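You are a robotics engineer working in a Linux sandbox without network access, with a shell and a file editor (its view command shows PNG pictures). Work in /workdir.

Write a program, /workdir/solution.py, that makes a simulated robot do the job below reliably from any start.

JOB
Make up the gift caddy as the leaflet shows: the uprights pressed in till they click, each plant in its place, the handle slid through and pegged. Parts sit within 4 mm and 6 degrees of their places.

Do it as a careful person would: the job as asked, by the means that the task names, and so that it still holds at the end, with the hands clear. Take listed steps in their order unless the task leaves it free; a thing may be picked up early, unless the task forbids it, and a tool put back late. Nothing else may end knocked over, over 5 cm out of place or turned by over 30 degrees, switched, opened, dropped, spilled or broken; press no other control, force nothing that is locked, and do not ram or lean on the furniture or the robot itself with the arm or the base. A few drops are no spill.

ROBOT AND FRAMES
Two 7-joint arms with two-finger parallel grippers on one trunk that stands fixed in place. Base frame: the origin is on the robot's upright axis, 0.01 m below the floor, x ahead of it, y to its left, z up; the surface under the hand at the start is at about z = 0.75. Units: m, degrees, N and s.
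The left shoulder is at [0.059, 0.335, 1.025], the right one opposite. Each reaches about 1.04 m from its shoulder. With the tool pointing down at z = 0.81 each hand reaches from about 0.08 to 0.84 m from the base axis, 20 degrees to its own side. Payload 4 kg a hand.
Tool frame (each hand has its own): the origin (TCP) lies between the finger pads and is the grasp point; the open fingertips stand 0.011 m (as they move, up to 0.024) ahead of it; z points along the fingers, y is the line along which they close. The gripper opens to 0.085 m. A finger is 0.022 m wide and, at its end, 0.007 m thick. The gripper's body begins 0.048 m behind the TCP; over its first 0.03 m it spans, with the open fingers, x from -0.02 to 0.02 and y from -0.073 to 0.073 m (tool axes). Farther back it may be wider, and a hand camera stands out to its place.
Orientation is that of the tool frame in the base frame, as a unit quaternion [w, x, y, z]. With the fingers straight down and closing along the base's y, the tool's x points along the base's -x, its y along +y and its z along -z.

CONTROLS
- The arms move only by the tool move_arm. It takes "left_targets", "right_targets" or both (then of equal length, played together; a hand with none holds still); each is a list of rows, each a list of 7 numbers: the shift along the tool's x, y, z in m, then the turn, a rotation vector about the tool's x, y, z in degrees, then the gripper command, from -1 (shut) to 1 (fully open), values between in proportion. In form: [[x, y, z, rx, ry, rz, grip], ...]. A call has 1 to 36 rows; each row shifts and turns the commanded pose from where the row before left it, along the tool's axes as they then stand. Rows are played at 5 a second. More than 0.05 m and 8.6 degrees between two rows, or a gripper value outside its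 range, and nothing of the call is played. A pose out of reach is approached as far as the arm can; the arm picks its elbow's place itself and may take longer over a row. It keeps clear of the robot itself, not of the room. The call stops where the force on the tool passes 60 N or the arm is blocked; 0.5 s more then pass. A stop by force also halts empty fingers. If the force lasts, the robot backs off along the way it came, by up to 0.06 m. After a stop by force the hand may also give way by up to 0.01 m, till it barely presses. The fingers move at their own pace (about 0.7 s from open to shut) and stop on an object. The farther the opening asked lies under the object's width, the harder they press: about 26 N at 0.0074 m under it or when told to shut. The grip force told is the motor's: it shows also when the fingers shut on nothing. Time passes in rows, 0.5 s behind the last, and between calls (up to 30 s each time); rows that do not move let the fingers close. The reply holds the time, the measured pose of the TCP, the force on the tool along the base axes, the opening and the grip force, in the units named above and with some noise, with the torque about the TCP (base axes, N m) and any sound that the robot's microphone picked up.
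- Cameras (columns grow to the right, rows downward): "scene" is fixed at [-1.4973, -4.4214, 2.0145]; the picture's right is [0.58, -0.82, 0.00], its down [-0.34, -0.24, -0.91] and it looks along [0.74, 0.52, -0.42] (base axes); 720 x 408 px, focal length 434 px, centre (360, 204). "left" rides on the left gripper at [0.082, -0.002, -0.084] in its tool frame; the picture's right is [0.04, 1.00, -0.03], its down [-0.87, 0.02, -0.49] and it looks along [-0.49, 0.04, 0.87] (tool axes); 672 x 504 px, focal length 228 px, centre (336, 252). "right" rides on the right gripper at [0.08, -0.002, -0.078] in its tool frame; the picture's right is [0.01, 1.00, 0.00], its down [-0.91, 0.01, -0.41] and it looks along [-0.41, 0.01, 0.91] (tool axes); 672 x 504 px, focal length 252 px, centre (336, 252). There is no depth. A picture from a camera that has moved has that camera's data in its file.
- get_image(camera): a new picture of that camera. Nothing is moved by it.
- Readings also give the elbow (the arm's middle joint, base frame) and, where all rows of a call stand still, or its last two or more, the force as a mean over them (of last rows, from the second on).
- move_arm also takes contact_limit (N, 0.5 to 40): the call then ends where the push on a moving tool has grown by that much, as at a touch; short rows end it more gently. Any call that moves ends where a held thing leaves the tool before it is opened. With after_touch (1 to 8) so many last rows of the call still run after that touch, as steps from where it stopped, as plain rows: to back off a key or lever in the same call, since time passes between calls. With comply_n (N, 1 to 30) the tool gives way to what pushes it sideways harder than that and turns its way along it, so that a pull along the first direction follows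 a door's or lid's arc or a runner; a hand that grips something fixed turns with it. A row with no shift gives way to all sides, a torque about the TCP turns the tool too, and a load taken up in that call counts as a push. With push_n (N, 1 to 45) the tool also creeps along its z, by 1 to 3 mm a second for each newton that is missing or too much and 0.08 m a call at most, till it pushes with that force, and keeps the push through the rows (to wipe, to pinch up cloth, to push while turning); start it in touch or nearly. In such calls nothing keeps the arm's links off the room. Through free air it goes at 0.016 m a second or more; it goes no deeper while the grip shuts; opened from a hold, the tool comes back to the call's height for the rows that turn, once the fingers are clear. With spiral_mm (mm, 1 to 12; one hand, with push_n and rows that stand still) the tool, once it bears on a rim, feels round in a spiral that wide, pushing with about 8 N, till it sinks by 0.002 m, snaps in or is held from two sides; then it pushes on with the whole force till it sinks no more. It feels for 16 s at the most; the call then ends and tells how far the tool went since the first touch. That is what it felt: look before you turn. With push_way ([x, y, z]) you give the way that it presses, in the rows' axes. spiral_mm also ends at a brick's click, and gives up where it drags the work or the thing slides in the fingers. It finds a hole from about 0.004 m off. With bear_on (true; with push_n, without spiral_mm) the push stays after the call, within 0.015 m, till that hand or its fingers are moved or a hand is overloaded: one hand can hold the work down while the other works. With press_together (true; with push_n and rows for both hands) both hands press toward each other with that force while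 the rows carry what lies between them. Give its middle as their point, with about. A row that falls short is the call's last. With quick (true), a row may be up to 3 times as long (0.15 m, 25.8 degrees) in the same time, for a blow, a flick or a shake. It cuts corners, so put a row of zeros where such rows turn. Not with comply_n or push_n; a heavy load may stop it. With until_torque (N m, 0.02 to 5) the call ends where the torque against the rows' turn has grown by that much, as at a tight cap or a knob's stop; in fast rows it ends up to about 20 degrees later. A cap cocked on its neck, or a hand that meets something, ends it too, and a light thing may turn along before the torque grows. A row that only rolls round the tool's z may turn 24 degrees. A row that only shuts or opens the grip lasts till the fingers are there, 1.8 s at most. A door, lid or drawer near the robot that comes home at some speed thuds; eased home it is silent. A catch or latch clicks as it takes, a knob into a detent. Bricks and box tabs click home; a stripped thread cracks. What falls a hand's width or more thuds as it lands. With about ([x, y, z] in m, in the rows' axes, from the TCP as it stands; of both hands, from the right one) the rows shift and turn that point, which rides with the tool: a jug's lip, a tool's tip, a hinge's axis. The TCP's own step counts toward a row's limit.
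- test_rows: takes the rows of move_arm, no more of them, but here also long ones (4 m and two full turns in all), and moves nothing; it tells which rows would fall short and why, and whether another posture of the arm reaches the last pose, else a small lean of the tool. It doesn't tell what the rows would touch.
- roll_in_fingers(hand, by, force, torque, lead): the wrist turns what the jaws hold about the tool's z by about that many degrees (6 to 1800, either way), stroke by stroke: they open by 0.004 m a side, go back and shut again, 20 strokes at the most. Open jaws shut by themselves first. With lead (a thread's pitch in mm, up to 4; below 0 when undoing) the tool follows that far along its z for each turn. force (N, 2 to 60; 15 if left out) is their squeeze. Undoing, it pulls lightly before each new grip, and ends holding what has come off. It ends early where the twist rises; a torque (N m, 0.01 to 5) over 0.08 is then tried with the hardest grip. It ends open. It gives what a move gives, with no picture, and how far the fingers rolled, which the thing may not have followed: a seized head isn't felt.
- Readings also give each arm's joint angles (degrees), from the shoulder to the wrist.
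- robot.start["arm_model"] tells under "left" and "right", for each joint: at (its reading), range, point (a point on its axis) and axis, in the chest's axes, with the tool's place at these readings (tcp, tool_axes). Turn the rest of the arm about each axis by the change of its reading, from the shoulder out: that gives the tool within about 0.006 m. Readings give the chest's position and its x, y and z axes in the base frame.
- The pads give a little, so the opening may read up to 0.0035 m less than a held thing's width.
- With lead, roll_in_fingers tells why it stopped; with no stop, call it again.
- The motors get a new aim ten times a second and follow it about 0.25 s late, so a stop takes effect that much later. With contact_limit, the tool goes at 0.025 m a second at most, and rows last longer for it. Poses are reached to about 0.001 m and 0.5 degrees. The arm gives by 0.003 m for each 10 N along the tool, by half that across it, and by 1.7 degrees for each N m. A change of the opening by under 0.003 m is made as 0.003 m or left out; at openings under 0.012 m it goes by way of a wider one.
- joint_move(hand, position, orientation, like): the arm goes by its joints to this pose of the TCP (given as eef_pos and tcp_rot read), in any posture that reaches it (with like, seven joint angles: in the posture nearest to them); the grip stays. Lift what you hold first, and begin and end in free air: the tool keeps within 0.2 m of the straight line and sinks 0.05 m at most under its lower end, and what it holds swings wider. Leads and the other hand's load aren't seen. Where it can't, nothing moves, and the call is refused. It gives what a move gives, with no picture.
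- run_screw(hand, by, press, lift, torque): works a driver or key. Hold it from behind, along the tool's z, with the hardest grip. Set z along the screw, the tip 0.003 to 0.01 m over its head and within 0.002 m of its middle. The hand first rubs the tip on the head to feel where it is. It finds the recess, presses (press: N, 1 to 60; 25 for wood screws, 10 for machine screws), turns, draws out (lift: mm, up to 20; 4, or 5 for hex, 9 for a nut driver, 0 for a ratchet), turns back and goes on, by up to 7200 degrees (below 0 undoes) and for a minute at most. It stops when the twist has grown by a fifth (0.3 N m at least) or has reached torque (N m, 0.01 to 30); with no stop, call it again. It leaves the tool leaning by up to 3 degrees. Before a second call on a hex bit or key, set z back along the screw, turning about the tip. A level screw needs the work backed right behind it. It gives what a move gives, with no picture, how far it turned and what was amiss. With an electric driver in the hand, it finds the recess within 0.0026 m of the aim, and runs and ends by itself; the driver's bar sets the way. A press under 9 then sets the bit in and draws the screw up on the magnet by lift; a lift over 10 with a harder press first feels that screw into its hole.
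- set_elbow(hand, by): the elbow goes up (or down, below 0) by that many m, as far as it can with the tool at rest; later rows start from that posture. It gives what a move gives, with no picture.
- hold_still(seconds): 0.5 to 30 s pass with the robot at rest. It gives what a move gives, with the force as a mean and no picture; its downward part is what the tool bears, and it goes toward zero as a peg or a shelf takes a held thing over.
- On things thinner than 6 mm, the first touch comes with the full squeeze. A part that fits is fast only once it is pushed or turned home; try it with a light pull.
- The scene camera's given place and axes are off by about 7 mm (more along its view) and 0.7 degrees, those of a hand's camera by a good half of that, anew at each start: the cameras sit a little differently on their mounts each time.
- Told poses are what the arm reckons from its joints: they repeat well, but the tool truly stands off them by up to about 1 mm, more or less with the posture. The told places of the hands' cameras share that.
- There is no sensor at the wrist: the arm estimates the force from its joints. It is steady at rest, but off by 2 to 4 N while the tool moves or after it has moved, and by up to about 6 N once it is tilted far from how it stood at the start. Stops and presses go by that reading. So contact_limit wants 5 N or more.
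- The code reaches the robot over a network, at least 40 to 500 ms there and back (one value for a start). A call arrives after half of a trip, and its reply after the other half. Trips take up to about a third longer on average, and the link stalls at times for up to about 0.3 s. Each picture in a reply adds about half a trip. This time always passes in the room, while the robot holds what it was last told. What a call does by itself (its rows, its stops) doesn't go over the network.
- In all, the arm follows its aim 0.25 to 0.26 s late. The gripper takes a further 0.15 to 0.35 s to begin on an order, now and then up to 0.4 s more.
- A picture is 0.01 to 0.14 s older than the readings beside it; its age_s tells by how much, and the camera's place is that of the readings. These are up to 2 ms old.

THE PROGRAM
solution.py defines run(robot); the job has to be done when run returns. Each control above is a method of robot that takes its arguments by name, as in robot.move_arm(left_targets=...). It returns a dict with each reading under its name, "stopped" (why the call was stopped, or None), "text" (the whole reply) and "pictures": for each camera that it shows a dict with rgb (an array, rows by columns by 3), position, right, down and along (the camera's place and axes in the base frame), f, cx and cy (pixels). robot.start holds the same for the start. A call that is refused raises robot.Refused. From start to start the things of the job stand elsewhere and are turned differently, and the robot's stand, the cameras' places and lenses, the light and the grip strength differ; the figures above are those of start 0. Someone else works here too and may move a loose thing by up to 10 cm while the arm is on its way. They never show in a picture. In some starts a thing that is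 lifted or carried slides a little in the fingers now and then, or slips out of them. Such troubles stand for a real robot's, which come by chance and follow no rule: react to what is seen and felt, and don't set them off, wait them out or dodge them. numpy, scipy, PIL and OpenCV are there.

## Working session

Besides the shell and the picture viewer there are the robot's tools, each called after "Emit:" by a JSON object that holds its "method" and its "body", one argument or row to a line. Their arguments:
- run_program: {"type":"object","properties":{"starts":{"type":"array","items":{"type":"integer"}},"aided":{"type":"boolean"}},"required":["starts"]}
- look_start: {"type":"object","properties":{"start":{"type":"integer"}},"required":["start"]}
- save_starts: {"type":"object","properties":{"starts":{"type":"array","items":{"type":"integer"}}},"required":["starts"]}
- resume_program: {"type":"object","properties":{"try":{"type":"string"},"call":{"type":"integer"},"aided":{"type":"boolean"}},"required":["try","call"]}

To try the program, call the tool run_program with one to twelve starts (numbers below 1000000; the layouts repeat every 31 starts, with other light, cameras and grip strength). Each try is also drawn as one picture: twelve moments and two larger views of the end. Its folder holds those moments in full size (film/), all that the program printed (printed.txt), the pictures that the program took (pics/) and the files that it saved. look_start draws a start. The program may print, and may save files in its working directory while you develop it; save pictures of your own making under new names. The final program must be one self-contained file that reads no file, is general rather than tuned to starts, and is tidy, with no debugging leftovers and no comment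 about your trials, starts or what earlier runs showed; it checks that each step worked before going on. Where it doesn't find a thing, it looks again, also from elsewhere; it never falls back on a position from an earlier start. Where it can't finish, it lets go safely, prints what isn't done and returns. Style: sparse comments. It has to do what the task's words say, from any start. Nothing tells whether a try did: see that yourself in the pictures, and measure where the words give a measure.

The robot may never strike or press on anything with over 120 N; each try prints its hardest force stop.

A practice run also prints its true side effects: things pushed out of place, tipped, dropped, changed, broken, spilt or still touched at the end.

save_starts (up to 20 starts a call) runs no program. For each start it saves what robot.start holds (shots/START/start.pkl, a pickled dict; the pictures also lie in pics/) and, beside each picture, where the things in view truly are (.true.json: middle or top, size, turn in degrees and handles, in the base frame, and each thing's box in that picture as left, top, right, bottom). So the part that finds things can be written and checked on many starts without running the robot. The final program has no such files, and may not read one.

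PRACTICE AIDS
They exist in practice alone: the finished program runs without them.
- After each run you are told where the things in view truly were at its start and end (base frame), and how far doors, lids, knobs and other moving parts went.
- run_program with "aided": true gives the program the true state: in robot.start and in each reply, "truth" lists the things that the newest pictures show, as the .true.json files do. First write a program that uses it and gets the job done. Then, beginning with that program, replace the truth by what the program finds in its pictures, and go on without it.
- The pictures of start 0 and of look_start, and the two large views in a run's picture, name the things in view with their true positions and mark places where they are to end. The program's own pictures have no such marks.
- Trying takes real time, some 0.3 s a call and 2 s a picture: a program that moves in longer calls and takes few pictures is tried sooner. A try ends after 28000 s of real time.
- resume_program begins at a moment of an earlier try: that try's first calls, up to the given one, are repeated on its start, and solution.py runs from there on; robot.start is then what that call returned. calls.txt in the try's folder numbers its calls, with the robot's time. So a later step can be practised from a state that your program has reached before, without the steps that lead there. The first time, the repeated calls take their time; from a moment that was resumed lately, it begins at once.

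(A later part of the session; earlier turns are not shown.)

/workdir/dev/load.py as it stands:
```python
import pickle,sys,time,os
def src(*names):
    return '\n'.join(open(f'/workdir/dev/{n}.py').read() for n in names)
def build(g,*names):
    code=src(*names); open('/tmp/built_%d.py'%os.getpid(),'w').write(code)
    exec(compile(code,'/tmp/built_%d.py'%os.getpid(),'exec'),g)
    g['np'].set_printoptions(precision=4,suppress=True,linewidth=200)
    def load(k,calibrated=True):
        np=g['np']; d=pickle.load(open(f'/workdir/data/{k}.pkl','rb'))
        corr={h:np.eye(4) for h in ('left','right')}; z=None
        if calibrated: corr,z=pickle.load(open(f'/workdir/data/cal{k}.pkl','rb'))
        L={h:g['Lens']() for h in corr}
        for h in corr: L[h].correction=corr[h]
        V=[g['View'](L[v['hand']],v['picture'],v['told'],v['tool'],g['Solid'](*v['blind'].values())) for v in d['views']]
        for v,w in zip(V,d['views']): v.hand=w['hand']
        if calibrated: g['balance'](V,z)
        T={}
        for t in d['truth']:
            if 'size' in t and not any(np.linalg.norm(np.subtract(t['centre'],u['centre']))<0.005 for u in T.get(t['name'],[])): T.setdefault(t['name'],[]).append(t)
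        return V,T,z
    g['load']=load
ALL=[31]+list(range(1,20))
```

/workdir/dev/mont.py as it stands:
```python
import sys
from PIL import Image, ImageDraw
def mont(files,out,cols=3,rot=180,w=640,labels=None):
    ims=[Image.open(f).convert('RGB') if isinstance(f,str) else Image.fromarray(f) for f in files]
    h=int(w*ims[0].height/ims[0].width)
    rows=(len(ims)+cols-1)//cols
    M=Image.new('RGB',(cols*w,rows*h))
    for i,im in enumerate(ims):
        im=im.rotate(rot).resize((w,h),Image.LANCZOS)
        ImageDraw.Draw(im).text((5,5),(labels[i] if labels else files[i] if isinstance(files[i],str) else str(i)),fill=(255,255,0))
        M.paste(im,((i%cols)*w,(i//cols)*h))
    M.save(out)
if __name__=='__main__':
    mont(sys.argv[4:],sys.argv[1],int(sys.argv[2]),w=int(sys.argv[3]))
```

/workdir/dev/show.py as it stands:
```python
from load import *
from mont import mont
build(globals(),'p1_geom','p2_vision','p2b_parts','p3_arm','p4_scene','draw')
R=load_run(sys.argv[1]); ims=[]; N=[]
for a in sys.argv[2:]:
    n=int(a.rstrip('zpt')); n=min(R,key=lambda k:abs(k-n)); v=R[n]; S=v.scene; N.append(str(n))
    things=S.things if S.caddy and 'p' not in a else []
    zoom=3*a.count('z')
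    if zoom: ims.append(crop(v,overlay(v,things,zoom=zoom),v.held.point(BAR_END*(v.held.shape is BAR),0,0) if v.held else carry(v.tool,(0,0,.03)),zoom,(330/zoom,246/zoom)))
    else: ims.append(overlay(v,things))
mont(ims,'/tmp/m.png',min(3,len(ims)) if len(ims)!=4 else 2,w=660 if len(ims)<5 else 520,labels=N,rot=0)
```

Emit:
{"method": "run_program", "body": {
  "starts": [69,72,73,75,76,77,80,81,93,94,95,96],
  "aided": true
}}

```text
start 69: the program ran to its end; ended at 1410 s after 754 calls; force stops 0; side effects: none; picture: runs/046_start69/film.png
truly, at the start (base frame, m): plant caddy middle [0.724, -0.287, 0.754], turned -91.0 degrees; mini heather middle [0.777, 0.186, 0.805], turned -177.0 degrees; mini cyclamen middle [0.571, 0.05, 0.794], turned -55.0 degrees; mini heather middle [0.607, 0.158, 0.802], turned 173.0 degrees; mini heather middle [0.72, 0.089, 0.802], turned -114.0 degrees; mini cyclamen middle [0.825, -0.018, 0.794], turned 103.0 degrees; mini heather middle [0.67, -0.089, 0.805], turned 114.0 degrees; handle peg middle [0.587, -0.71, 0.756], turned -159.0 degrees; handle peg middle [0.644, -0.525, 0.756], turned 54.0 degrees; handle bar middle [0.566, -0.3, 0.744], turned -83.0 degrees; handle upright middle [0.736, -0.475, 0.835], turned 82.0 degrees; handle upright middle [0.73, -0.542, 0.835], turned 84.0 degrees
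truly, at the end (base frame, m): plant caddy middle [0.725, -0.287, 0.754], turned -91.0 degrees; mini heather middle [0.679, -0.215, 0.811], turned 168.0 degrees; mini cyclamen middle [0.769, -0.289, 0.8], turned -100.0 degrees; mini heather middle [0.677, -0.355, 0.809], turned 111.0 degrees; mini heather middle [0.772, -0.22, 0.809], turned -123.0 degrees; mini cyclamen middle [0.68, -0.286, 0.8], turned 114.0 degrees; mini heather middle [0.768, -0.358, 0.811], turned 95.0 degrees; handle peg middle [0.727, -0.151, 0.908], turned -115.0 degrees; handle bar middle [0.724, -0.289, 0.904], turned -91.0 degrees; handle upright middle [0.727, -0.17, 0.837], turned 89.0 degrees; handle upright middle [0.722, -0.404, 0.837], turned 89.0 degrees
truly, parts that move: card punnet right front ear turns from 90 (shut) to 0 (open) degrees: 0 at the start, 0 to 0 on the way, 0 at the end; card punnet right inner wall turns from 90 (shut) to 0 (open) degrees: -0 at the start, -0 to -0 on the way, -0 at the end; card punnet right wall top turns from 90 (shut) to 0 (open) degrees: -0 at the start, -0 to -0 on the way, -0 at the end; card punnet right outer wall turns from 90 (shut) to 0 (open) degrees: 0 at the start, 0 to 0 on the way, 0 at the end; card punnet front wall turns from 90 (shut) to 0 (open) degrees: -0 at the start, -0 to -0 on the way, -0 at the end
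Setback: the purple heather slipped out of the fingers
The gift caddy is made up.

start 72: the program ran to its end; ended at 1498 s after 758 calls; force stops 0; side effects: none; picture: runs/046_start72/film.png
truly, at the start (base frame, m): plant caddy middle [0.687, -0.124, 0.768], turned -84.0 degrees; mini heather middle [0.546, 0.281, 0.821], turned 6.0 degrees; mini cyclamen middle [0.882, 0.236, 0.809], turned -84.0 degrees; mini heather middle [0.483, 0.123, 0.818], turned 136.0 degrees; mini heather middle [0.729, 0.332, 0.818], turned -112.0 degrees; mini cyclamen middle [0.649, 0.057, 0.809], turned -143.0 degrees; mini heather middle [0.666, 0.195, 0.821], turned 105.0 degrees; handle peg middle [0.717, -0.382, 0.77], turned -146.0 degrees; handle peg middle [0.776, -0.388, 0.77], turned 88.0 degrees; handle bar middle [0.552, -0.156, 0.757], turned -87.0 degrees; handle upright middle [0.634, -0.372, 0.851], turned 88.0 degrees; handle upright middle [0.631, -0.441, 0.851], turned 88.0 degrees
truly, at the end (base frame, m): plant caddy middle [0.688, -0.124, 0.768], turned -84.0 degrees; mini heather middle [0.633, -0.057, 0.827], turned 2.0 degrees; mini cyclamen middle [0.642, -0.129, 0.816], turned -138.0 degrees; mini heather middle [0.727, -0.048, 0.824], turned 98.0 degrees; mini heather middle [0.649, -0.202, 0.824], turned 179.0 degrees; mini cyclamen middle [0.735, -0.117, 0.816], turned -167.0 degrees; mini heather middle [0.743, -0.191, 0.827], turned 127.0 degrees; handle peg middle [0.673, 0.017, 0.927], turned -95.0 degrees; handle peg middle [0.703, -0.266, 0.927], turned 169.0 degrees; handle bar middle [0.687, -0.124, 0.922], turned -84.0 degrees; handle upright middle [0.7, -0.244, 0.853], turned 96.0 degrees; handle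 upright middle [0.675, -0.004, 0.853], turned 96.0 degrees; baby pumpkin middle [0.483, 0.645, 0.765], turned 75.0 degrees; card punnet right front ear middle [0.511, 0.813, 0.748], turned to 0.0 degrees (shut 90.0, open 0.0)
truly, parts that move: card punnet right inner wall turns from 90 (shut) to 0 (open) degrees: -0 at the start, -0 to -0 on the way, -0 at the end; card punnet right front ear turns from 90 (shut) to 0 (open) degrees: 0 at the start, 0 to 0 on the way, 0 at the end
Setback: the handle: it can't be made out in the fingers
Setback: the handle: it can't be made out in the fingers
Setback: the handle: it can't be made out in the fingers
Setback: the handle can't be made out in the fingers
The gift caddy is made up.

start 73: the program ran to its end; ended at 927 s after 503 calls; force stops 0; side effects: none; picture: runs/046_start73/film.png
truly, at the start (base frame, m): plant caddy middle [0.553, -0.307, 0.768], turned -84.0 degrees; mini heather middle [0.687, 0.012, 0.818], turned 117.0 degrees; mini cyclamen middle [0.531, 0.058, 0.807], turned 64.0 degrees; mini heather middle [0.617, -0.036, 0.815], turned -129.0 degrees; mini heather middle [0.4, -0.372, 0.815], turned -10.0 degrees; mini cyclamen middle [0.688, -0.088, 0.807], turned -56.0 degrees; mini heather middle [0.657, 0.13, 0.818], turned -7.0 degrees; handle peg middle [0.75, -0.523, 0.769], turned -46.0 degrees; handle peg middle [0.363, -0.453, 0.769], turned -39.0 degrees; handle bar middle [0.42, -0.145, 0.758], turned -99.0 degrees; handle upright middle [0.481, -0.496, 0.847], turned 107.0 degrees; handle upright middle [0.5, -0.559, 0.847], turned 107.0 degrees; parts holder middle [0.503, -0.569, 0.761], turned -73.0 degrees
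truly, at the end (base frame, m): plant caddy middle [0.553, -0.307, 0.768], turned -83.0 degrees; mini heather middle [0.606, -0.37, 0.824], turned 49.0 degrees; mini cyclamen middle [0.599, -0.303, 0.813], turned 30.0 degrees; mini heather middle [0.589, -0.235, 0.821], turned -120.0 degrees; mini heather middle [0.517, -0.379, 0.821], turned 89.0 degrees; mini cyclamen middle [0.509, -0.312, 0.813], turned -82.0 degrees; mini heather middle [0.501, -0.244, 0.824], turned 10.0 degrees; handle peg middle [0.537, -0.174, 0.919], turned 73.0 degrees; handle bar middle [0.553, -0.308, 0.915], turned -83.0 degrees; handle upright middle [0.54, -0.193, 0.849], turned 96.0 degrees; handle upright middle [0.566, -0.421, 0.849], turned 96.0 degrees; parts holder middle [0.503, -0.569, 0.761], turned -73.0 degrees
truly, parts that move: card punnet right inner wall turns from 90 (shut) to 0 (open) degrees: -0 at the start, -0 to -0 on the way, -0 at the end; card punnet right wall top turns from 90 (shut) to 0 (open) degrees: -0 at the start, -0 to -0 on the way, -0 at the end; card punnet right front ear turns from 90 (shut) to 0 (open) degrees: 0 at the start, 0 to 0 on the way, 0 at the end
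The gift caddy is made up.

start 75: the program ran to its end; ended at 1027 s after 579 calls; force stops 0; side effects: none; picture: runs/046_start75/film.png
truly, at the start (base frame, m): plant caddy middle [0.536, -0.241, 0.768], turned -113.0 degrees; mini heather middle [0.569, 0.238, 0.818], turned -118.0 degrees; mini cyclamen middle [0.463, 0.226, 0.808], turned 142.0 degrees; mini heather middle [0.542, 0.085, 0.816], turned 164.0 degrees; mini heather middle [0.442, -0.003, 0.816], turned -78.0 degrees; mini cyclamen middle [0.463, 0.082, 0.808], turned -38.0 degrees; mini heather middle [0.657, 0.052, 0.818], turned 130.0 degrees; handle peg middle [0.548, -0.712, 0.77], turned -66.0 degrees; handle peg middle [0.419, -0.488, 0.77], turned -62.0 degrees; handle bar middle [0.368, -0.243, 0.758], turned -94.0 degrees; handle upright middle [0.571, -0.5, 0.848], turned 89.0 degrees; handle upright middle [0.57, -0.566, 0.848], turned 89.0 degrees; parts holder middle [0.57, -0.577, 0.761], turned -91.0 degrees
truly, at the end (base frame, m): plant caddy middle [0.536, -0.241, 0.768], turned -113.0 degrees; mini heather middle [0.521, -0.161, 0.825], turned -172.0 degrees; mini cyclamen middle [0.496, -0.223, 0.814], turned 140.0 degrees; mini heather middle [0.467, -0.286, 0.822], turned 88.0 degrees; mini heather middle [0.603, -0.195, 0.822], turned -120.0 degrees; mini heather middle [0.55, -0.324, 0.825], turned 46.0 degrees; handle peg middle [0.483, -0.363, 0.92], turned -54.0 degrees; handle bar middle [0.536, -0.239, 0.915], turned 67.0 degrees; handle upright middle [0.581, -0.135, 0.85], turned 67.0 degrees; handle upright middle [0.49, -0.347, 0.85], turned 67.0 degrees; baby pumpkin middle [0.459, 0.589, 0.766], turned 11.0 degrees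; card punnet right front ear middle [0.483, 0.733, 0.749], turned to 0.0 degrees (shut 90.0, open 0.0); card punnet front wall middle [0.487, 0.856, 0.749], turned to -0.0 degrees (shut 90.0, open 0.0)
truly, parts that move: card punnet right front ear turns from 90 (shut) to 0 (open) degrees: 0 at the start, 0 to 0 on the way, 0 at the end; card punnet front wall turns from 90 (shut) to 0 (open) degrees: -0 at the start, -0 to -0 on the way, -0 at the end; card punnet right inner wall turns from 90 (shut) to 0 (open) degrees: -0 at the start, -0 to -0 on the way, -0 at the end; card punnet right wall top turns from 90 (shut) to 0 (open) degrees: -0 at the start, -0 to -0 on the way, -0 at the end; card punnet right outer wall turns from 90 (shut) to 0 (open) degrees: 0 at the start, 0 to 0 on the way, 0 at the end; card punnet right back ear turns from 90 (shut) to 0 (open) degrees: -0 at the start, -0 to -0 on the way, -0 at the end
Setback: the white heather slipped out of the fingers
The gift caddy is made up.

start 76: the program ran to its end; ended at 1148 s after 564 calls; force stops 0; side effects: none; picture: runs/046_start76/film.png
truly, at the start (base frame, m): plant caddy middle [0.69, -0.283, 0.762], turned -72.0 degrees; mini heather middle [0.783, -0.054, 0.81], turned -23.0 degrees; mini cyclamen middle [0.708, 0.156, 0.799], turned -114.0 degrees; mini heather middle [0.561, -0.072, 0.807], turned -100.0 degrees; mini heather middle [0.582, 0.154, 0.807], turned 102.0 degrees; mini cyclamen middle [0.547, 0.05, 0.799], turned -85.0 degrees; mini heather middle [0.759, 0.058, 0.81], turned -121.0 degrees; handle peg middle [0.51, -0.38, 0.764], turned -97.0 degrees; handle peg middle [0.7, -0.546, 0.764], turned 39.0 degrees; handle bar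 middle [0.502, -0.123, 0.753], turned 90.0 degrees; handle upright middle [0.623, -0.516, 0.837], turned 91.0 degrees; handle upright middle [0.624, -0.578, 0.837], turned 91.0 degrees; parts holder middle [0.624, -0.588, 0.756], turned -89.0 degrees
truly, at the end (base frame, m): plant caddy middle [0.691, -0.284, 0.762], turned -72.0 degrees; mini heather middle [0.749, -0.333, 0.815], turned -102.0 degrees; mini cyclamen middle [0.652, -0.295, 0.805], turned -155.0 degrees; mini heather middle [0.71, -0.208, 0.813], turned -141.0 degrees; mini heather middle [0.67, -0.357, 0.813], turned 42.0 degrees; mini cyclamen middle [0.73, -0.271, 0.805], turned -127.0 degrees; mini heather middle [0.63, -0.235, 0.815], turned -90.0 degrees; handle peg middle [0.652, -0.162, 0.905], turned -33.0 degrees; handle bar middle [0.691, -0.284, 0.901], turned 108.0 degrees; handle upright middle [0.658, -0.181, 0.839], turned 108.0 degrees; handle upright middle [0.724, -0.387, 0.839], turned 108.0 degrees
truly, parts that move: card punnet right inner wall turns from 90 (shut) to 0 (open) degrees: -0 at the start, -0 to -0 on the way, -0 at the end; card punnet right wall top turns from 90 (shut) to 0 (open) degrees: -0 at the start, -0 to -0 on the way, -0 at the end; card punnet right outer wall turns from 90 (shut) to 0 (open) degrees: 0 at the start, 0 to 0 on the way, 0 at the end; card punnet right front ear turns from 90 (shut) to 0 (open) degrees: 0 at the start, 0 to 0 on the way, 0 at the end; card punnet right back ear turns from 90 (shut) to 0 (open) degrees: -0 at the start, -0 to -0 on the way, -0 at the end
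Setback: the purple heather slipped out of the fingers
The gift caddy is made up.

start 77: the program ran to its end; ended at 1117 s after 561 calls; force stops 0; side effects: none; picture: runs/046_start77/film.png
truly, at the start (base frame, m): plant caddy middle [0.659, -0.093, 0.761], turned -102.0 degrees; mini heather middle [0.699, 0.135, 0.809], turned -141.0 degrees; mini cyclamen middle [0.522, 0.277, 0.799], turned -122.0 degrees; mini heather middle [0.544, 0.081, 0.806], turned 176.0 degrees; mini heather middle [0.592, 0.237, 0.806], turned 89.0 degrees; mini cyclamen middle [0.682, 0.334, 0.799], turned 121.0 degrees; mini heather middle [0.548, 0.375, 0.809], turned -88.0 degrees; handle peg middle [0.788, -0.127, 0.763], turned -40.0 degrees; handle peg middle [0.663, -0.517, 0.763], turned 124.0 degrees; handle bar middle [0.526, -0.179, 0.752], turned 91.0 degrees; handle upright middle [0.732, -0.319, 0.836], turned 73.0 degrees; handle upright middle [0.714, -0.379, 0.836], turned 73.0 degrees
truly, at the end (base frame, m): plant caddy middle [0.659, -0.092, 0.761], turned -102.0 degrees; mini heather middle [0.687, -0.166, 0.815], turned -144.0 degrees; mini cyclamen middle [0.7, -0.101, 0.804], turned -74.0 degrees; mini heather middle [0.713, -0.039, 0.812], turned 149.0 degrees; mini heather middle [0.605, -0.147, 0.812], turned 104.0 degrees; mini cyclamen middle [0.618, -0.084, 0.804], turned 57.0 degrees; mini heather middle [0.631, -0.019, 0.815], turned -160.0 degrees; handle peg middle [0.633, -0.217, 0.905], turned 23.0 degrees; handle peg middle [0.686, 0.034, 0.905], turned 143.0 degrees; handle bar middle [0.66, -0.092, 0.901], turned 78.0 degrees; handle upright middle [0.682, 0.014, 0.838], turned 78.0 degrees; handle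 upright middle [0.637, -0.199, 0.838], turned 78.0 degrees; baby pumpkin middle [0.543, 0.715, 0.761], turned 89.0 degrees
truly, parts that move: card punnet right front ear turns from 90 (shut) to 0 (open) degrees: 0 at the start, 0 to 0 on the way, 0 at the end; card punnet right inner wall turns from 90 (shut) to 0 (open) degrees: -0 at the start, -0 to -0 on the way, -0 at the end; card punnet right wall top turns from 90 (shut) to 0 (open) degrees: -0 at the start, -0 to -0 on the way, -0 at the end
Setback: drawing back: left hand out of reach, approached as far as the arm can: row 5 (row 5: joint 4 at its end (1 is at the shoulder); short by 0.019 m and 0.0 degrees)
The gift caddy is made up.

start 80: the program ran to its end; ended at 1424 s after 760 calls; force stops 0; side effects: none; picture: runs/046_start80/film.png
truly, at the start (base frame, m): plant caddy middle [0.613, -0.173, 0.752], turned -78.0 degrees; mini heather middle [0.678, 0.143, 0.799], turned -118.0 degrees; mini cyclamen middle [0.498, 0.221, 0.789], turned 86.0 degrees; mini heather middle [0.619, 0.06, 0.796], turned -5.0 degrees; mini heather middle [0.461, -0.005, 0.796], turned -107.0 degrees; mini cyclamen middle [0.608, 0.275, 0.789], turned 71.0 degrees; mini heather middle [0.563, -0.002, 0.799], turned 60.0 degrees; handle peg middle [0.665, -0.605, 0.753], turned 41.0 degrees; handle peg middle [0.442, -0.401, 0.753], turned -160.0 degrees; handle bar middle [0.429, -0.223, 0.742], turned 91.0 degrees; handle upright middle [0.533, -0.398, 0.826], turned 88.0 degrees; handle upright middle [0.531, -0.46, 0.826], turned -95.0 degrees; parts holder middle [0.531, -0.47, 0.745], turned -92.0 degrees
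truly, at the end (base frame, m): plant caddy middle [0.615, -0.173, 0.752], turned -78.0 degrees; mini heather middle [0.558, -0.117, 0.805], turned -76.0 degrees; mini cyclamen middle [0.657, -0.164, 0.794], turned 56.0 degrees; mini heather middle [0.643, -0.1, 0.802], turned 4.0 degrees; mini heather middle [0.586, -0.247, 0.802], turned -142.0 degrees; mini cyclamen middle [0.573, -0.183, 0.794], turned -7.0 degrees; mini heather middle [0.67, -0.227, 0.805], turned 12.0 degrees; handle peg middle [0.588, -0.048, 0.894], turned -114.0 degrees; handle bar middle [0.614, -0.172, 0.89], turned 102.0 degrees; handle upright middle [0.637, -0.279, 0.828], turned 102.0 degrees; handle upright middle [0.593, -0.067, 0.828], turned -78.0 degrees; card punnet right front ear middle [0.531, 0.785, 0.734], turned to 0.0 degrees (shut 90.0, open 0.0)
truly, parts that move: card punnet right inner wall turns from 90 (shut) to 0 (open) degrees: -0 at the start, -0 to -0 on the way, -0 at the end; card punnet right front ear turns from 90 (shut) to 0 (open) degrees: 0 at the start, 0 to 0 on the way, 0 at the end; card punnet right wall top turns from 90 (shut) to 0 (open) degrees: -0 at the start, -0 to -0 on the way, -0 at the end
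Setback: the peg slipped out of the fingers
Setback: the peg doesn't go in
Setback: the peg: not found
The gift caddy is made up.

start 81: the program ran to its end; ended at 1095 s after 591 calls; force stops 0; side effects: none; picture: runs/046_start81/film.png
truly, at the start (base frame, m): plant caddy middle [0.725, -0.132, 0.752], turned 115.0 degrees; mini heather middle [0.583, 0.202, 0.8], turned 147.0 degrees; mini cyclamen middle [0.632, 0.303, 0.789], turned 100.0 degrees; mini heather middle [0.714, 0.243, 0.797], turned -90.0 degrees; mini heather middle [0.509, 0.278, 0.797], turned 169.0 degrees; mini cyclamen middle [0.656, 0.076, 0.789], turned 29.0 degrees; mini heather middle [0.569, 0.117, 0.8], turned 158.0 degrees; handle peg middle [0.551, -0.575, 0.753], turned 65.0 degrees; handle peg middle [0.528, -0.419, 0.753], turned -29.0 degrees; handle bar middle [0.554, -0.16, 0.742], turned -85.0 degrees; handle upright middle [0.719, -0.366, 0.827], turned 133.0 degrees; handle upright middle [0.762, -0.412, 0.827], turned 133.0 degrees; parts holder middle [0.769, -0.419, 0.745], turned -47.0 degrees
truly, at the end (base frame, m): plant caddy middle [0.725, -0.131, 0.752], turned 115.0 degrees; mini heather middle [0.66, -0.089, 0.805], turned 172.0 degrees; mini cyclamen middle [0.687, -0.148, 0.795], turned 35.0 degrees; mini heather middle [0.716, -0.208, 0.803], turned -86.0 degrees; mini heather middle [0.736, -0.054, 0.803], turned 152.0 degrees; mini cyclamen middle [0.764, -0.115, 0.795], turned -3.0 degrees; mini heather middle [0.792, -0.172, 0.805], turned 77.0 degrees; handle peg middle [0.779, -0.247, 0.896], turned 122.0 degrees; handle peg middle [0.67, -0.014, 0.896], turned -4.0 degrees; handle bar middle [0.725, -0.131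, 0.892], turned -65.0 degrees; handle upright middle [0.771, -0.231, 0.829], turned 115.0 degrees; handle upright middle [0.679, -0.032, 0.829], turned 115.0 degrees; card punnet right front ear middle [0.494, 0.775, 0.734], turned to 0.0 degrees (shut 90.0, open 0.0); baby pumpkin middle [0.475, 0.58, 0.751], turned 13.0 degrees
truly, parts that move: card punnet right front ear turns from 90 (shut) to 0 (open) degrees: 0 at the start, 0 to 0 on the way, 0 at the end; card punnet right inner wall turns from 90 (shut) to 0 (open) degrees: -0 at the start, -0 to -0 on the way, -0 at the end; card punnet right wall top turns from 90 (shut) to 0 (open) degrees: -0 at the start, -0 to -0 on the way, -0 at the end; card punnet right outer wall turns from 90 (shut) to 0 (open) degrees: 0 at the start, 0 to 0 on the way, 0 at the end; card punnet right back ear turns from 90 (shut) to 0 (open) degrees: -0 at the start, -0 to -0 on the way, -0 at the end
Setback: the handle is gone from its place
The gift caddy is made up.

start 93: the program ran to its end; ended at 964 s after 524 calls; force stops 0; side effects: none; picture: runs/046_start93/film.png
truly, at the start (base frame, m): plant caddy middle [0.673, -0.03, 0.771], turned 96.0 degrees; mini heather middle [0.742, 0.311, 0.822], turned 46.0 degrees; mini cyclamen middle [0.424, 0.185, 0.811], turned -143.0 degrees; mini heather middle [0.659, 0.146, 0.819], turned 153.0 degrees; mini heather middle [0.671, 0.461, 0.819], turned -86.0 degrees; mini cyclamen middle [0.532, 0.06, 0.811], turned 18.0 degrees; mini heather middle [0.499, 0.13, 0.822], turned 113.0 degrees; handle peg middle [0.45, -0.329, 0.772], turned -77.0 degrees; handle peg middle [0.806, -0.195, 0.772], turned 1.0 degrees; handle bar middle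 [0.445, -0.108, 0.76], turned -83.0 degrees; handle upright middle [0.621, -0.217, 0.851], turned 102.0 degrees; handle upright middle [0.635, -0.283, 0.851], turned 102.0 degrees; parts holder middle [0.637, -0.293, 0.763], turned -78.0 degrees
truly, at the end (base frame, m): plant caddy middle [0.673, -0.03, 0.771], turned 96.0 degrees; mini heather middle [0.725, -0.095, 0.828], turned 50.0 degrees; mini cyclamen middle [0.629, -0.034, 0.817], turned -167.0 degrees; mini heather middle [0.634, -0.106, 0.825], turned 144.0 degrees; mini heather middle [0.712, 0.043, 0.825], turned -112.0 degrees; mini cyclamen middle [0.718, -0.027, 0.817], turned -8.0 degrees; mini heather middle [0.621, 0.034, 0.828], turned 77.0 degrees; handle peg middle [0.658, 0.108, 0.925], turned -72.0 degrees; handle bar middle [0.673, -0.029, 0.92], turned -84.0 degrees; handle upright middle [0.685, -0.146, 0.853], turned 96.0 degrees; handle upright middle [0.661, 0.087, 0.853], turned 96.0 degrees; baby pumpkin middle [0.507, 0.74, 0.769], turned 117.0 degrees; card punnet right front ear middle [0.468, 0.922, 0.751], turned to 0.0 degrees (shut 90.0, open 0.0)
truly, parts that move: card punnet right front ear turns from 90 (shut) to 0 (open) degrees: 0 at the start, 0 to 0 on the way, 0 at the end; card punnet right inner wall turns from 90 (shut) to 0 (open) degrees: -0 at the start, -0 to -0 on the way, -0 at the end
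The gift caddy is made up.

start 94: the program ran to its end; ended at 917 s after 501 calls; force stops 0; side effects: none; picture: runs/046_start94/film.png
truly, at the start (base frame, m): plant caddy middle [0.61, -0.206, 0.753], turned -93.0 degrees; mini heather middle [0.44, 0.011, 0.802], turned -22.0 degrees; mini cyclamen middle [0.604, -0.006, 0.792], turned 125.0 degrees; mini heather middle [0.698, 0.142, 0.8], turned -165.0 degrees; mini heather middle [0.807, 0.125, 0.8], turned -145.0 degrees; mini cyclamen middle [0.498, 0.122, 0.792], turned 52.0 degrees; mini heather middle [0.748, -0.032, 0.802], turned -16.0 degrees; handle peg middle [0.491, -0.299, 0.755], turned -123.0 degrees; handle peg middle [0.6, -0.457, 0.755], turned -27.0 degrees; handle bar middle [0.44, -0.33, 0.744], turned -97.0 degrees; handle upright middle [0.524, -0.45, 0.83], turned -108.0 degrees; handle upright middle [0.506, -0.512, 0.83], turned 74.0 degrees; parts holder middle [0.504, -0.522, 0.747], turned -106.0 degrees; leaflet middle [0.926, -0.201, 0.858], turned -89.0 degrees
truly, at the end (base frame, m): plant caddy middle [0.61, -0.206, 0.753], turned -93.0 degrees; mini heather middle [0.649, -0.274, 0.808], turned -41.0 degrees; mini cyclamen middle [0.654, -0.209, 0.798], turned 107.0 degrees; mini heather middle [0.657, -0.142, 0.805], turned -138.0 degrees; mini heather middle [0.564, -0.271, 0.805], turned 174.0 degrees; mini cyclamen middle [0.567, -0.205, 0.798], turned 19.0 degrees; mini heather middle [0.573, -0.136, 0.808], turned 10.0 degrees; handle peg middle [0.602, -0.336, 0.901], turned 158.0 degrees; handle peg middle [0.618, -0.074, 0.901], turned 75.0 degrees; handle bar middle [0.611, -0.205, 0.896], turned -93.0 degrees; handle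 upright middle [0.617, -0.094, 0.833], turned -93.0 degrees; handle upright middle [0.604, -0.317, 0.833], turned 87.0 degrees; baby pumpkin middle [0.504, 0.616, 0.752], turned 33.0 degrees; card punnet right front ear middle [0.532, 0.733, 0.735], turned to 0.0 degrees (shut 90.0, open 0.0)
truly, parts that move: card punnet right front ear turns from 90 (shut) to 0 (open) degrees: 0 at the start, 0 to 0 on the way, 0 at the end; card punnet right inner wall turns from 90 (shut) to 0 (open) degrees: -0 at the start, -0 to -0 on the way, -0 at the end; card punnet right wall top turns from 90 (shut) to 0 (open) degrees: -0 at the start, -0 to -0 on the way, -0 at the end; card punnet right outer wall turns from 90 (shut) to 0 (open) degrees: 0 at the start, 0 to 0 on the way, 0 at the end
The gift caddy is made up.

start 95: the program ran to its end; ended at 976 s after 494 calls; force stops 0; side effects: none; picture: runs/046_start95/film.png
truly, at the start (base frame, m): plant caddy middle [0.67, -0.259, 0.751], turned 161.0 degrees; mini heather middle [0.777, 0.13, 0.802], turned 49.0 degrees; mini cyclamen middle [0.553, -0.082, 0.791], turned 157.0 degrees; mini heather middle [0.683, -0.007, 0.799], turned -106.0 degrees; mini heather middle [0.567, 0.01, 0.799], turned -166.0 degrees; mini cyclamen middle [0.64, 0.167, 0.791], turned -147.0 degrees; mini heather middle [0.71, -0.08, 0.802], turned -33.0 degrees; handle peg middle [0.661, -0.405, 0.752], turned 97.0 degrees; handle peg middle [0.609, -0.362, 0.752], turned 20.0 degrees; handle bar middle [0.451, -0.136, 0.741], turned -103.0 degrees; handle upright middle [0.522, -0.445, 0.831], turned 90.0 degrees; handle upright middle [0.522, -0.512, 0.831], turned 90.0 degrees; parts holder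 middle [0.522, -0.522, 0.744], turned -90.0 degrees
truly, at the end (base frame, m): plant caddy middle [0.67, -0.259, 0.751], turned 161.0 degrees; mini heather middle [0.589, -0.278, 0.808], turned 89.0 degrees; mini cyclamen middle [0.686, -0.217, 0.797], turned 139.0 degrees; mini heather middle [0.721, -0.325, 0.805], turned -142.0 degrees; mini heather middle [0.619, -0.193, 0.805], turned -137.0 degrees; mini cyclamen middle [0.656, -0.3, 0.797], turned 165.0 degrees; mini heather middle [0.752, -0.24, 0.808], turned -97.0 degrees; handle bar middle [0.67, -0.259, 0.9], turned -20.0 degrees; handle upright middle [0.56, -0.22, 0.833], turned 161.0 degrees; handle upright middle [0.78, -0.298, 0.833], turned 161.0 degrees; baby pumpkin middle [0.525, 0.6, 0.749], turned 97.0 degrees
truly, parts that move: card punnet right inner wall turns from 90 (shut) to 0 (open) degrees: -0 at the start, -0 to -0 on the way, -0 at the end; card punnet right front ear turns from 90 (shut) to 0 (open) degrees: 0 at the start, 0 to 0 on the way, 0 at the end; card punnet right wall top turns from 90 (shut) to 0 (open) degrees: -0 at the start, -0 to -0 on the way, -0 at the end
The gift caddy is made up.

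start 96: the program ran to its end; ended at 1813 s after 799 calls; force stops 0; side effects: none; picture: runs/046_start96/film.png
truly, at the start (base frame, m): plant caddy middle [0.734, -0.163, 0.766], turned 89.0 degrees; mini heather middle [0.577, -0.23, 0.818], turned -30.0 degrees; mini cyclamen middle [0.539, 0.066, 0.807], turned -176.0 degrees; mini heather middle [0.788, 0.115, 0.815], turned 59.0 degrees; mini heather middle [0.724, 0.224, 0.815], turned -171.0 degrees; mini cyclamen middle [0.585, -0.014, 0.807], turned -49.0 degrees; mini heather middle [0.66, 0.022, 0.818], turned -120.0 degrees; handle peg middle [0.732, -0.423, 0.768], turned 46.0 degrees; handle peg middle [0.56, -0.381, 0.768], turned 33.0 degrees; handle bar middle [0.519, -0.2, 0.756], turned -83.0 degrees; handle upright middle [0.641, -0.42, 0.848], turned 99.0 degrees; handle upright middle [0.652, -0.488, 0.848], turned 99.0 degrees; parts holder middle [0.653, -0.498, 0.759], turned -81.0 degrees
truly, at the end (base frame, m): plant caddy middle [0.735, -0.163, 0.766], turned 89.0 degrees; mini heather middle [0.778, -0.235, 0.825], turned -2.0 degrees; mini cyclamen middle [0.78, -0.163, 0.813], turned 179.0 degrees; mini heather middle [0.686, -0.235, 0.822], turned 69.0 degrees; mini heather middle [0.782, -0.093, 0.822], turned -162.0 degrees; mini cyclamen middle [0.689, -0.161, 0.813], turned -66.0 degrees; mini heather middle [0.69, -0.092, 0.825], turned -77.0 degrees; handle peg middle [0.731, -0.304, 0.923], turned 105.0 degrees; handle peg middle [0.739, -0.024, 0.923], turned 31.0 degrees; handle bar middle [0.734, -0.164, 0.918], turned -91.0 degrees; handle upright middle [0.738, -0.044, 0.851], turned 89.0 degrees; handle upright middle [0.732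, -0.282, 0.851], turned 89.0 degrees; baby pumpkin middle [0.461, 0.616, 0.764], turned 99.0 degrees; card punnet right front ear middle [0.479, 0.762, 0.747], turned to 0.0 degrees (shut 90.0, open 0.0); card punnet front wall middle [0.466, 0.885, 0.747], turned to -0.0 degrees (shut 90.0, open 0.0)
truly, parts that move: card punnet right front ear turns from 90 (shut) to 0 (open) degrees: 0 at the start, 0 to 0 on the way, 0 at the end; card punnet front wall turns from 90 (shut) to 0 (open) degrees: -0 at the start, -0 to -0 on the way, -0 at the end; card punnet right inner wall turns from 90 (shut) to 0 (open) degrees: -0 at the start, -0 to -0 on the way, -0 at the end; card punnet right back ear turns from 90 (shut) to 0 (open) degrees: -0 at the start, -0 to -0 on the way, -0 at the end; card punnet back wall turns from 90 (shut) to 0 (open) degrees: -0 at the start, -0 to -0 on the way, -0 at the end; card punnet right outer wall turns from 90 (shut) to 0 (open) degrees: 0 at the start, 0 to 0 on the way, 0 at the end; card punnet right wall top turns from 90 (shut) to 0 (open) degrees: -0 at the start, -0 to -0 on the way, -0 at the end
Setback: the white heather slipped out of the fingers
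Setback: the white heather is gone from its place
Setback: the handle slipped out of the fingers
Setback: the handle isn't where it was
The gift caddy is made up.
```

```bash
cd /workdir/dev; cat > verify.py <<'E'
import pickle,glob,sys,numpy as np
for f in sorted(sum((glob.glob('/workdir/runs/%s*/views.pkl'%a) for a in sys.argv[1:]),[])):
    D=pickle.load(open(f,'rb'))[-13:]; T={}
    for d in D:
        for t in d['truth']:
            if 'size' in t and not any(np.linalg.norm(np.subtract(t['centre'],u['centre']))<.006 for u in T.get(t['name'],[])): T.setdefault(t['name'],[]).append(t)
    c=T['plant caddy'][0]; s=T['handle bar'][0]['size'][0]/.308; a=np.radians(c['yaw']); R=np.array([[np.cos(a),-np.sin(a),0],[np.sin(a),np.cos(a),0],[0,0,1]]); o=np.r_[c['centre'][:2],c['foot_top_z'][0]]
    W,P,C=133.5,139,117.5
    seats={'plant':[(x*68,y*44,6+h/2,h) for y,row in((1,(W,C,P)),(-1,(P,C,W))) for x,h in zip((-1,0,1),row)],'handle upright':[(x*113.3,0,5.5+94,188) for x in(-1,1)],'handle bar':[(0,0,165.5,20)],'handle peg':[(x*133,0,175.5-26.7+21.6,43.2) for x in(-1,1)]}
    T['plant']=T['mini heather']+T['mini cyclamen']; out=[]
    for k,L in seats.items():
        E=[]
        for *p,h in L:
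            e,t=min((((np.subtract(t['centre'],o)@R*1000-np.multiply(p,s)),t) for t in T[k]),key=lambda x:np.linalg.norm(x[0]))
            E.append((np.linalg.norm(e[:2]),abs(e[2]),min(t['tilt'],180-t['tilt']),abs(t['size'][2]*1000-h*s)))
        m=np.max(E,0); out.append('%s xy%.1f z%.1f t%d%s'%(k.split()[-1][:3],*m[:3],' KIND'*bool(m[3]>2.5)))
    print(f.split('/')[3],' | '.join(out))
E
python verify.py 046; for k in 72 80; do echo == $k; grep "TROUBLE\|stray\|EXC\| \* \|SWEEP\|PLAN\|in hand handle\|in hand peg\|post\|tip\|^[0-9]* [0-9]* in \|watch\|down\|check peg\|check handle" ../runs/046_start$k/log.txt | cut -c1-135 | awk '/PLAN . *[a-z]* handle/{f=1} f' | head -$((k==72?34:60)); done
```

```text
046_start69 pla xy2.4 z1.0 t0 | upr xy1.0 z0.3 t0 | bar xy2.2 z0.9 t0 | peg xy3.1 z1.9 t0
046_start72 pla xy2.1 z0.5 t0 | upr xy0.6 z0.0 t0 | bar xy1.0 z1.2 t0 | peg xy1.2 z1.5 t0
046_start73 pla xy2.3 z0.2 t0 | upr xy1.3 z0.6 t0 | bar xy1.0 z0.7 t0 | peg xy1.7 z1.7 t0
046_start75 pla xy1.7 z0.2 t0 | upr xy0.9 z0.6 t0 | bar xy2.0 z1.7 t0 | peg xy2.8 z1.7 t0
046_start76 pla xy2.3 z0.3 t0 | upr xy0.6 z0.7 t0 | bar xy0.0 z0.5 t0 | peg xy1.2 z1.2 t0
046_start77 pla xy2.6 z0.4 t0 | upr xy0.9 z0.1 t0 | bar xy1.0 z0.6 t0 | peg xy0.8 z1.3 t0
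046_start80 pla xy2.5 z0.7 t0 | upr xy0.6 z0.7 t0 | bar xy1.4 z0.5 t0 | peg xy0.8 z1.2 t0
046_start81 pla xy2.0 z0.6 t0 | upr xy0.7 z0.7 t0 | bar xy0.0 z0.1 t0 | peg xy0.7 z0.9 t0
046_start93 pla xy2.1 z0.3 t0 | upr xy0.8 z0.1 t0 | bar xy1.0 z1.4 t0 | peg xy1.7 z1.5 t0
046_start94 pla xy2.9 z0.8 t0 | upr xy1.2 z0.8 t0 | bar xy1.4 z1.4 t0 | peg xy1.6 z1.2 t0
046_start95 pla xy2.0 z0.4 t0 | upr xy1.1 z0.6 t0 | bar xy0.0 z0.3 t0 | peg xy1.5 z1.4 t0
046_start96 pla xy2.1 z0.6 t0 | upr xy0.9 z1.3 t0 | bar xy1.4 z1.1 t0 | peg xy1.9 z1.3 t0
== 72
382 691 PLAN left handle [552.7 -155.3] w16 lean -12 short 0 worth 5.4 seat [0.0 0.0 165.5]
404 741 watch right [-139.6 -1.4 13.1]
408 749 watch right [-48.6 11.2 131.0]
408 749 post upright q1.00 d [-0.5 -0.1 0.7] [-0.0 0.0 0.1] err [0.3 0.2 0.3] tilt 0
408 749 in hand handle q0.42 d [-1.4 7.2 -15.2] [0.0 0.0 -0.2] err [7.5 -77.4 -14.6] tilt 0
408 749 tip [2.2 0.2 17.1] [-0.2 -0.1 0.4]
414 757 post upright q1.00 d [-0.0 0.2 -0.2] [0.0 0.0 0.1] err [0.3 0.1 0.1] tilt 0
414 757 in hand handle q0.24 d [0.1 1.0 0.3] [-0.1 -0.0 0.1] err [8.6 -76.4 -13.6] tilt 0
414 757 TROUBLE the handle: it can't be made out in the fingers
415 759 PLAN left handle [653.4 198.6] w16 lean -12 short 40 worth 4.2 seat [0.0 0.0 165.5]
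423 778 watch right [-139.3 -1.3 12.5]
427 786 watch right [-49.2 10.4 130.8]
427 786 post upright q1.00 d [0.1 0.0 0.4] [-0.0 0.0 -0.1] err [0.1 0.2 0.3] tilt 0
427 786 in hand handle q0.51 d [-1.0 7.3 -15.8] [0.1 0.0 -0.1] err [7.2 -70.8 -30.3] tilt 0
427 786 tip [-0.1 -0.0 17.5] [-0.1 0.0 0.1]
433 794 post upright q1.00 d [0.1 -0.0 -0.3] [0.0 0.0 0.1] err [0.2 0.3 0.0] tilt 0
433 794 in hand handle q0.31 d [0.5 0.2 -1.0] [0.3 0.0 0.2] err [7.5 -72.1 -31.8] tilt 0
433 794 TROUBLE the handle: it can't be made out in the fingers
456 833 PLAN left handle [442.0 240.3] w16 lean -12 short 40 worth 3.3 seat [0.0 0.0 165.5]
463 858 watch right [-139.3 -1.8 11.6]
466 864 watch right [-82.2 19.8 111.7]
466 864 post upright q1.00 d [0.6 0.1 0.5] [-0.0 -0.0 0.1] err [0.6 -0.0 -0.0] tilt 0
466 864 in hand handle q0.49 d [-1.4 11.5 -31.2] [5.4 0.6 -0.0] err [6.6 -60.9 -61.7] tilt 0
466 864 tip [0.8 0.0 47.1] [-5.6 -0.4 0.1]
472 872 post upright q1.00 d [0.3 -0.2 -0.1] [0.0 -0.0 -0.0] err [0.7 -0.1 -0.2] tilt 0
472 872 in hand handle q0.28 d [0.4 1.6 -0.3] [0.1 -0.0 0.2] err [6.9 -64.7 -53.9] tilt 5
472 872 TROUBLE the handle: it can't be made out in the fingers
495 911 PLAN left handle [446.9 251.2] w16 lean -12 short 0 worth 6.1 None
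503 933 watch right [24.7 -166.8 64.5]
503 933 in hand handle q0.37 d [4.6 0.4 -5.3] [-4.0 1.5 0.4] err [-30.1 -55.9 -58.7] tilt 5
503 933 TROUBLE the handle can't be made out in the fingers
527 980 PLAN left handle [495.4 232.3] w16 lean -12 short 0 worth 6.0 None
579 1105 PLAN left handle [524.3 -14.2] w16 lean 12 short 0 worth 5.3 seat [0.0 0.0 165.5]
598 1160 watch right [-139.5 -1.9 12.7]
== 80
311 501 PLAN left handle [429.1 -222.8] w16 lean -12 short 0 worth 5.1 seat [0.0 0.0 165.5]
332 546 watch right [-129.2 19.8 50.1]
336 555 watch right [-8.1 -9.2 139.3]
336 555 post upright q1.00 d [0.2 0.0 0.6] [0.0 -0.0 -0.2] err [0.1 0.7 0.6] tilt 0
336 555 in hand handle q0.90 d [0.2 -0.0 -1.1] [-0.0 0.1 0.2] err [-0.5 0.6 0.3] tilt 0
336 555 tip [-0.1 -0.0 2.6] [-0.1 0.0 0.1]
342 561 post upright q1.00 d [-0.2 0.0 0.6] [0.0 0.0 -0.1] err [-0.1 0.8 1.3] tilt 0
342 561 in hand handle q0.89 d [-0.2 -0.3 -0.7] [-0.1 0.0 0.1] err [-0.7 -0.0 -0.3] tilt 0
342 561 in -2.367
348 580 watch right [-113.0 65.8 50.1]
351 586 watch right [-17.4 46.9 130.2]
351 586 post upright q1.00 d [-0.1 -0.4 0.3] [-0.0 0.0 -0.2] err [-0.5 1.2 0.4] tilt 0
351 586 in hand handle q0.94 d [0.6 0.6 -1.0] [1.0 0.2 -0.0] err [-0.5 0.6 0.5] tilt 1
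351 586 tip [-0.7 -0.2 2.8] [-0.8 -0.2 -0.2]
354 590 post upright q1.00 d [-0.2 -0.1 0.0] [-0.0 0.0 -0.1] err [-0.5 1.2 0.6] tilt 0
354 590 in hand handle q0.97 d [0.0 0.2 1.0] [-0.2 -0.0 0.1] err [-0.8 1.0 1.4] tilt 0
354 590 in -2.225
362 608 watch left [-110.9 9.2 85.3]
362 608 check handle q0.90 d [0.6 2.1 -1.0] [-0.2 -0.1 -0.6] err [0.2 -0.8 0.0] tilt 0
362 608 PLAN right peg [665.8 -604.2] w16 lean -35 short 0 worth 5.0 seat [133.0 0.0 148.8]
376 640  * move_arm stopped in row 4 (right hand): the held thing left the tool; the commanded pose is now the thud, thud [(0.0, 24.9)]
377 641 TROUBLE the peg slipped out of the fingers
419 725 check handle q0.78 d [-0.6 -0.5 1.1] [0.1 0.4 0.7] err [-0.3 0.1 1.2] tilt 0
419 725 stray peg q1.00 d [0.0 0.0 0.0] [0.0 0.0 0.0] err [-0.5 0.5 2.4] tilt 92
419 725 PLAN right peg [442.6 -400.6] w16 lean -24 short 0 worth 5.2 seat [133.0 0.0 148.8]
440 792 watch left [-97.0 55.2 84.0]
440 792 check handle q0.78 d [-1.1 3.2 -3.4] [0.3 0.6 -0.2] err [-1.1 2.7 -1.8] tilt 0
440 792 in hand peg q0.79 d [-0.2 -2.4 -2.2] [-0.6 0.2 0.0] err [0.8 -1.9 -1.7] tilt 1
445 797 check handle q0.80 d [-0.4 0.4 -0.8] [-0.3 0.1 0.1] err [-0.8 2.9 -2.2] tilt 0
445 797 in hand peg q0.69 d [-0.5 -0.5 0.0] [-0.4 -0.0 0.0] err [0.4 -1.9 -1.3] tilt 2
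452 806 down 27.18
458 812 watch left [-145.2 84.3 64.3]
458 812 check handle q0.84 d [0.5 -1.8 1.0] [-0.3 -0.4 0.0] err [-0.5 1.5 -1.7] tilt 0
458 812 in hand peg q0.82 d [0.6 -0.9 1.0] [-0.3 -0.2 -0.0] err [0.4 -2.6 -0.0] tilt 2
462 816 check handle q0.83 d [0.0 0.3 -0.0] [0.0 -0.2 0.0] err [-0.2 1.7 -1.8] tilt 0
462 816 in hand peg q0.71 d [0.1 0.2 -0.2] [-0.0 -0.1 -0.0] err [1.2 -2.4 -0.8] tilt 2
469 825 down 26.63
475 830 watch left [-145.3 84.4 64.5]
475 830 check handle q0.83 d [-0.1 -0.0 -0.1] [0.0 -0.2 0.2] err [0.6 1.9 -2.1] tilt 0
475 830 in hand peg q0.75 d [0.0 0.2 0.2] [-0.5 -0.1 -0.0] err [0.9 -2.0 -0.6] tilt 2
479 833 check handle q0.84 d [-0.1 0.2 -0.3] [0.1 -0.2 -0.1] err [0.5 2.2 -2.1] tilt 0
479 833 in hand peg q0.79 d [-0.6 0.8 -0.2] [0.7 0.3 0.0] err [0.6 -1.4 -0.6] tilt 1
486 842 down 26.51
492 846 watch left [-145.5 84.0 64.5]
492 846 check handle q0.82 d [0.0 -0.3 0.3] [0.0 -0.1 0.0] err [0.5 1.9 -2.0] tilt 0
492 846 in hand peg q0.77 d [0.0 -1.7 0.4] [-1.6 -0.3 -0.0] err [0.7 -2.8 -0.1] tilt 2
492 846 TROUBLE the peg doesn't go in
513 888 check handle q0.85 d [0.6 -2.8 2.7] [0.2 0.1 0.1] err [0.2 -0.7 0.7] tilt 0
513 888 PLAN right peg [501.3 -521.8] w16 lean -24 short 0 worth 2.8 seat [133.0 0.0 148.8]
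523 922 watch left [-97.0 55.3 84.6]
523 922 check handle q0.83 d [-0.8 3.5 -2.7] [0.2 0.5 -0.1] err [-0.4 2.4 -2.0] tilt 0
523 922 in hand peg q0.74 d [-0.4 1.2 0.0] [0.5 0.3 0.0] err [-0.1 -1.9 -0.3] tilt 2
528 928 check handle q0.77 d [-0.3 0.6 -0.6] [-0.3 0.2 -0.1] err [-0.4 3.1 -2.4] tilt 0
528 928 in hand peg q0.74 d [0.1 0.2 -0.3] [-0.1 0.0 -0.0] err [0.2 -1.3 -0.9] tilt 3
535 936 down 27.49
542 943 watch left [-112.0 9.4 84.7]
542 943 check handle q0.78 d [1.7 -5.1 -0.2] [-0.1 -0.1 -0.2] err [0.9 -2.6 -2.1] tilt 0
542 943 in hand peg q0.76 d [0.4 -0.1 -0.4] [-0.0 0.0 -0.0] err [0.7 -1.6 -1.6] tilt 2
546 946 check handle q0.81 d [0.2 0.2 -0.2] [-0.0 -0.1 0.0] err [1.1 -2.6 -2.3] tilt 0
546 946 in hand peg q0.73 d [-0.5 -0.1 0.2] [-0.1 0.2 0.0] err [-0.0 -0.8 -1.2] tilt 3
```

```bash
cd /workdir/dev; awk '$1>=382 && $1<=404' ../runs/046_start72/log.txt | cut -c1-130; echo; awk '$1>=419 && $1<=452' ../runs/046_start80/log.txt | grep -v "check .*[hc][ey][ac]\|off" | cut -c1-130;  awk '$1>=546' ../runs/046_start80/log.txt | grep "TROUBLE\|PLAN\|down\|stray\|found\| \* " | cut -c1-130; python show.py 046_start80 440zz 445zz 444zz 546zz
```

```text
382 691 refit caddy q0.73 d [0.1 0.2 -0.1] [-0.0 -0.0 0.1] err [-0.1 0.8 0.0] tilt 0
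382 691 check purple heather 1 1
382 691 PLAN left handle [552.7 -155.3] w16 lean -12 short 0 worth 5.4 seat [0.0 0.0 165.5]
388 709 refit handle q0.98 d [-0.5 -0.1 -0.1] [0.0 0.0 0.0] err [0.1 0.6 1.0] tilt 0
391 712 refit handle q0.80 d [-1.3 0.5 0.0] [-0.0 0.0 -0.0] err [3.8 -85.0 1.0] tilt 0
393 716 feel False -0.2677 [-1.4 0.0 0.8]
394 717 grip 17.2 17.01 22.4
404 741 watch right [-139.6 -1.4 13.1]

419 725 check upright q0.72 d [-0.3 0.2 -0.2] [-0.3 -0.1 -0.3] err [-1.2 -0.2 1.6] tilt 0
419 725 check upright q0.81 d [0.3 1.4 0.6] [0.2 -0.1 -0.2] err [-0.5 1.0 1.3] tilt 0
419 725 check handle q0.78 d [-0.6 -0.5 1.1] [0.1 0.4 0.7] err [-0.3 0.1 1.2] tilt 0
419 725 found red [6.3]
419 725 found red [7.5 7.5 7.5 7.4 4.8 4.8 4.7 4.7]
419 725 stray peg q1.00 d [0.0 0.0 0.0] [0.0 0.0 0.0] err [-0.5 0.5 2.4] tilt 92
419 725 PLAN right peg [442.6 -400.6] w16 lean -24 short 0 worth 5.2 seat [133.0 0.0 148.8]
424 766 refit peg q0.98 d [0.6 -0.1 -0.2] [0.0 0.0 0.0] err [1.2 0.3 1.3] tilt 0
427 769 refit peg q0.80 d [-0.2 0.2 -0.3] [0.0 0.0 0.0] err [1.1 0.5 1.0] tilt 0
429 772 feel False -0.1567 [-0.3 0.7 0.0]
430 774 grip 14.3 15.26 31.2
440 792 watch left [-97.0 55.2 84.0]
440 792 refit caddy q0.68 d [0.4 -0.5 0.3] [-0.0 0.0 0.6] err [-0.5 -0.7 0.9] tilt 0
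440 792 refit caddy q0.70 d [-0.1 -0.1 0.1] [-0.0 0.0 0.0] err [-0.5 -0.8 1.0] tilt 0
440 792 check handle q0.78 d [-1.1 3.2 -3.4] [0.3 0.6 -0.2] err [-1.1 2.7 -1.8] tilt 0
440 792 in hand peg q0.79 d [-0.2 -2.4 -2.2] [-0.6 0.2 0.0] err [0.8 -1.9 -1.7] tilt 1
440 792 miss [0.1 4.9] 61.54
445 797 refit caddy q0.69 d [0.3 -0.1 0.2] [-0.0 0.0 -0.1] err [-0.3 -0.9 1.2] tilt 0
445 797 refit caddy q0.69 d [0.3 -0.0 0.2] [-0.0 0.0 -0.2] err [0.1 -0.9 1.4] tilt 0
445 797 check handle q0.80 d [-0.4 0.4 -0.8] [-0.3 0.1 0.1] err [-0.8 2.9 -2.2] tilt 0
445 797 in hand peg q0.69 d [-0.5 -0.5 0.0] [-0.4 -0.0 0.0] err [0.4 -1.9 -1.3] tilt 2
445 797 miss [0.3 -0.2] 37.72
449 802 poise [0.0 -0.1 0.1]
450 804 feel True 31.38 [0.1 -0.3 1.5]
451 805 feel True 31.38 [0.1 -0.5 1.2]
452 806 feel True 31.38 [0.5 0.1 1.0]
452 806 down 27.18
551 954 down 0.6583
558 970 TROUBLE the peg: not found
603 1066 found red [7.7 7.6 7.6 7.6 5.3 5.2 5.2 5.1]
603 1066 stray peg q1.00 d [0.0 0.0 0.0] [0.0 0.0 0.0] err [-0.5 0.2 2.7] tilt 92
603 1066 PLAN right peg [575.9 -475.6] w16 lean -25 short 0 worth 1.3 None
630 1145 down -2.11
676 1231 found red [5.6]
676 1231 PLAN right peg [439.6 -101.6] w16 lean 0 short 0 worth 5.6 seat [-133.0 0.0 148.8]
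708 1305 down -0.4807
```

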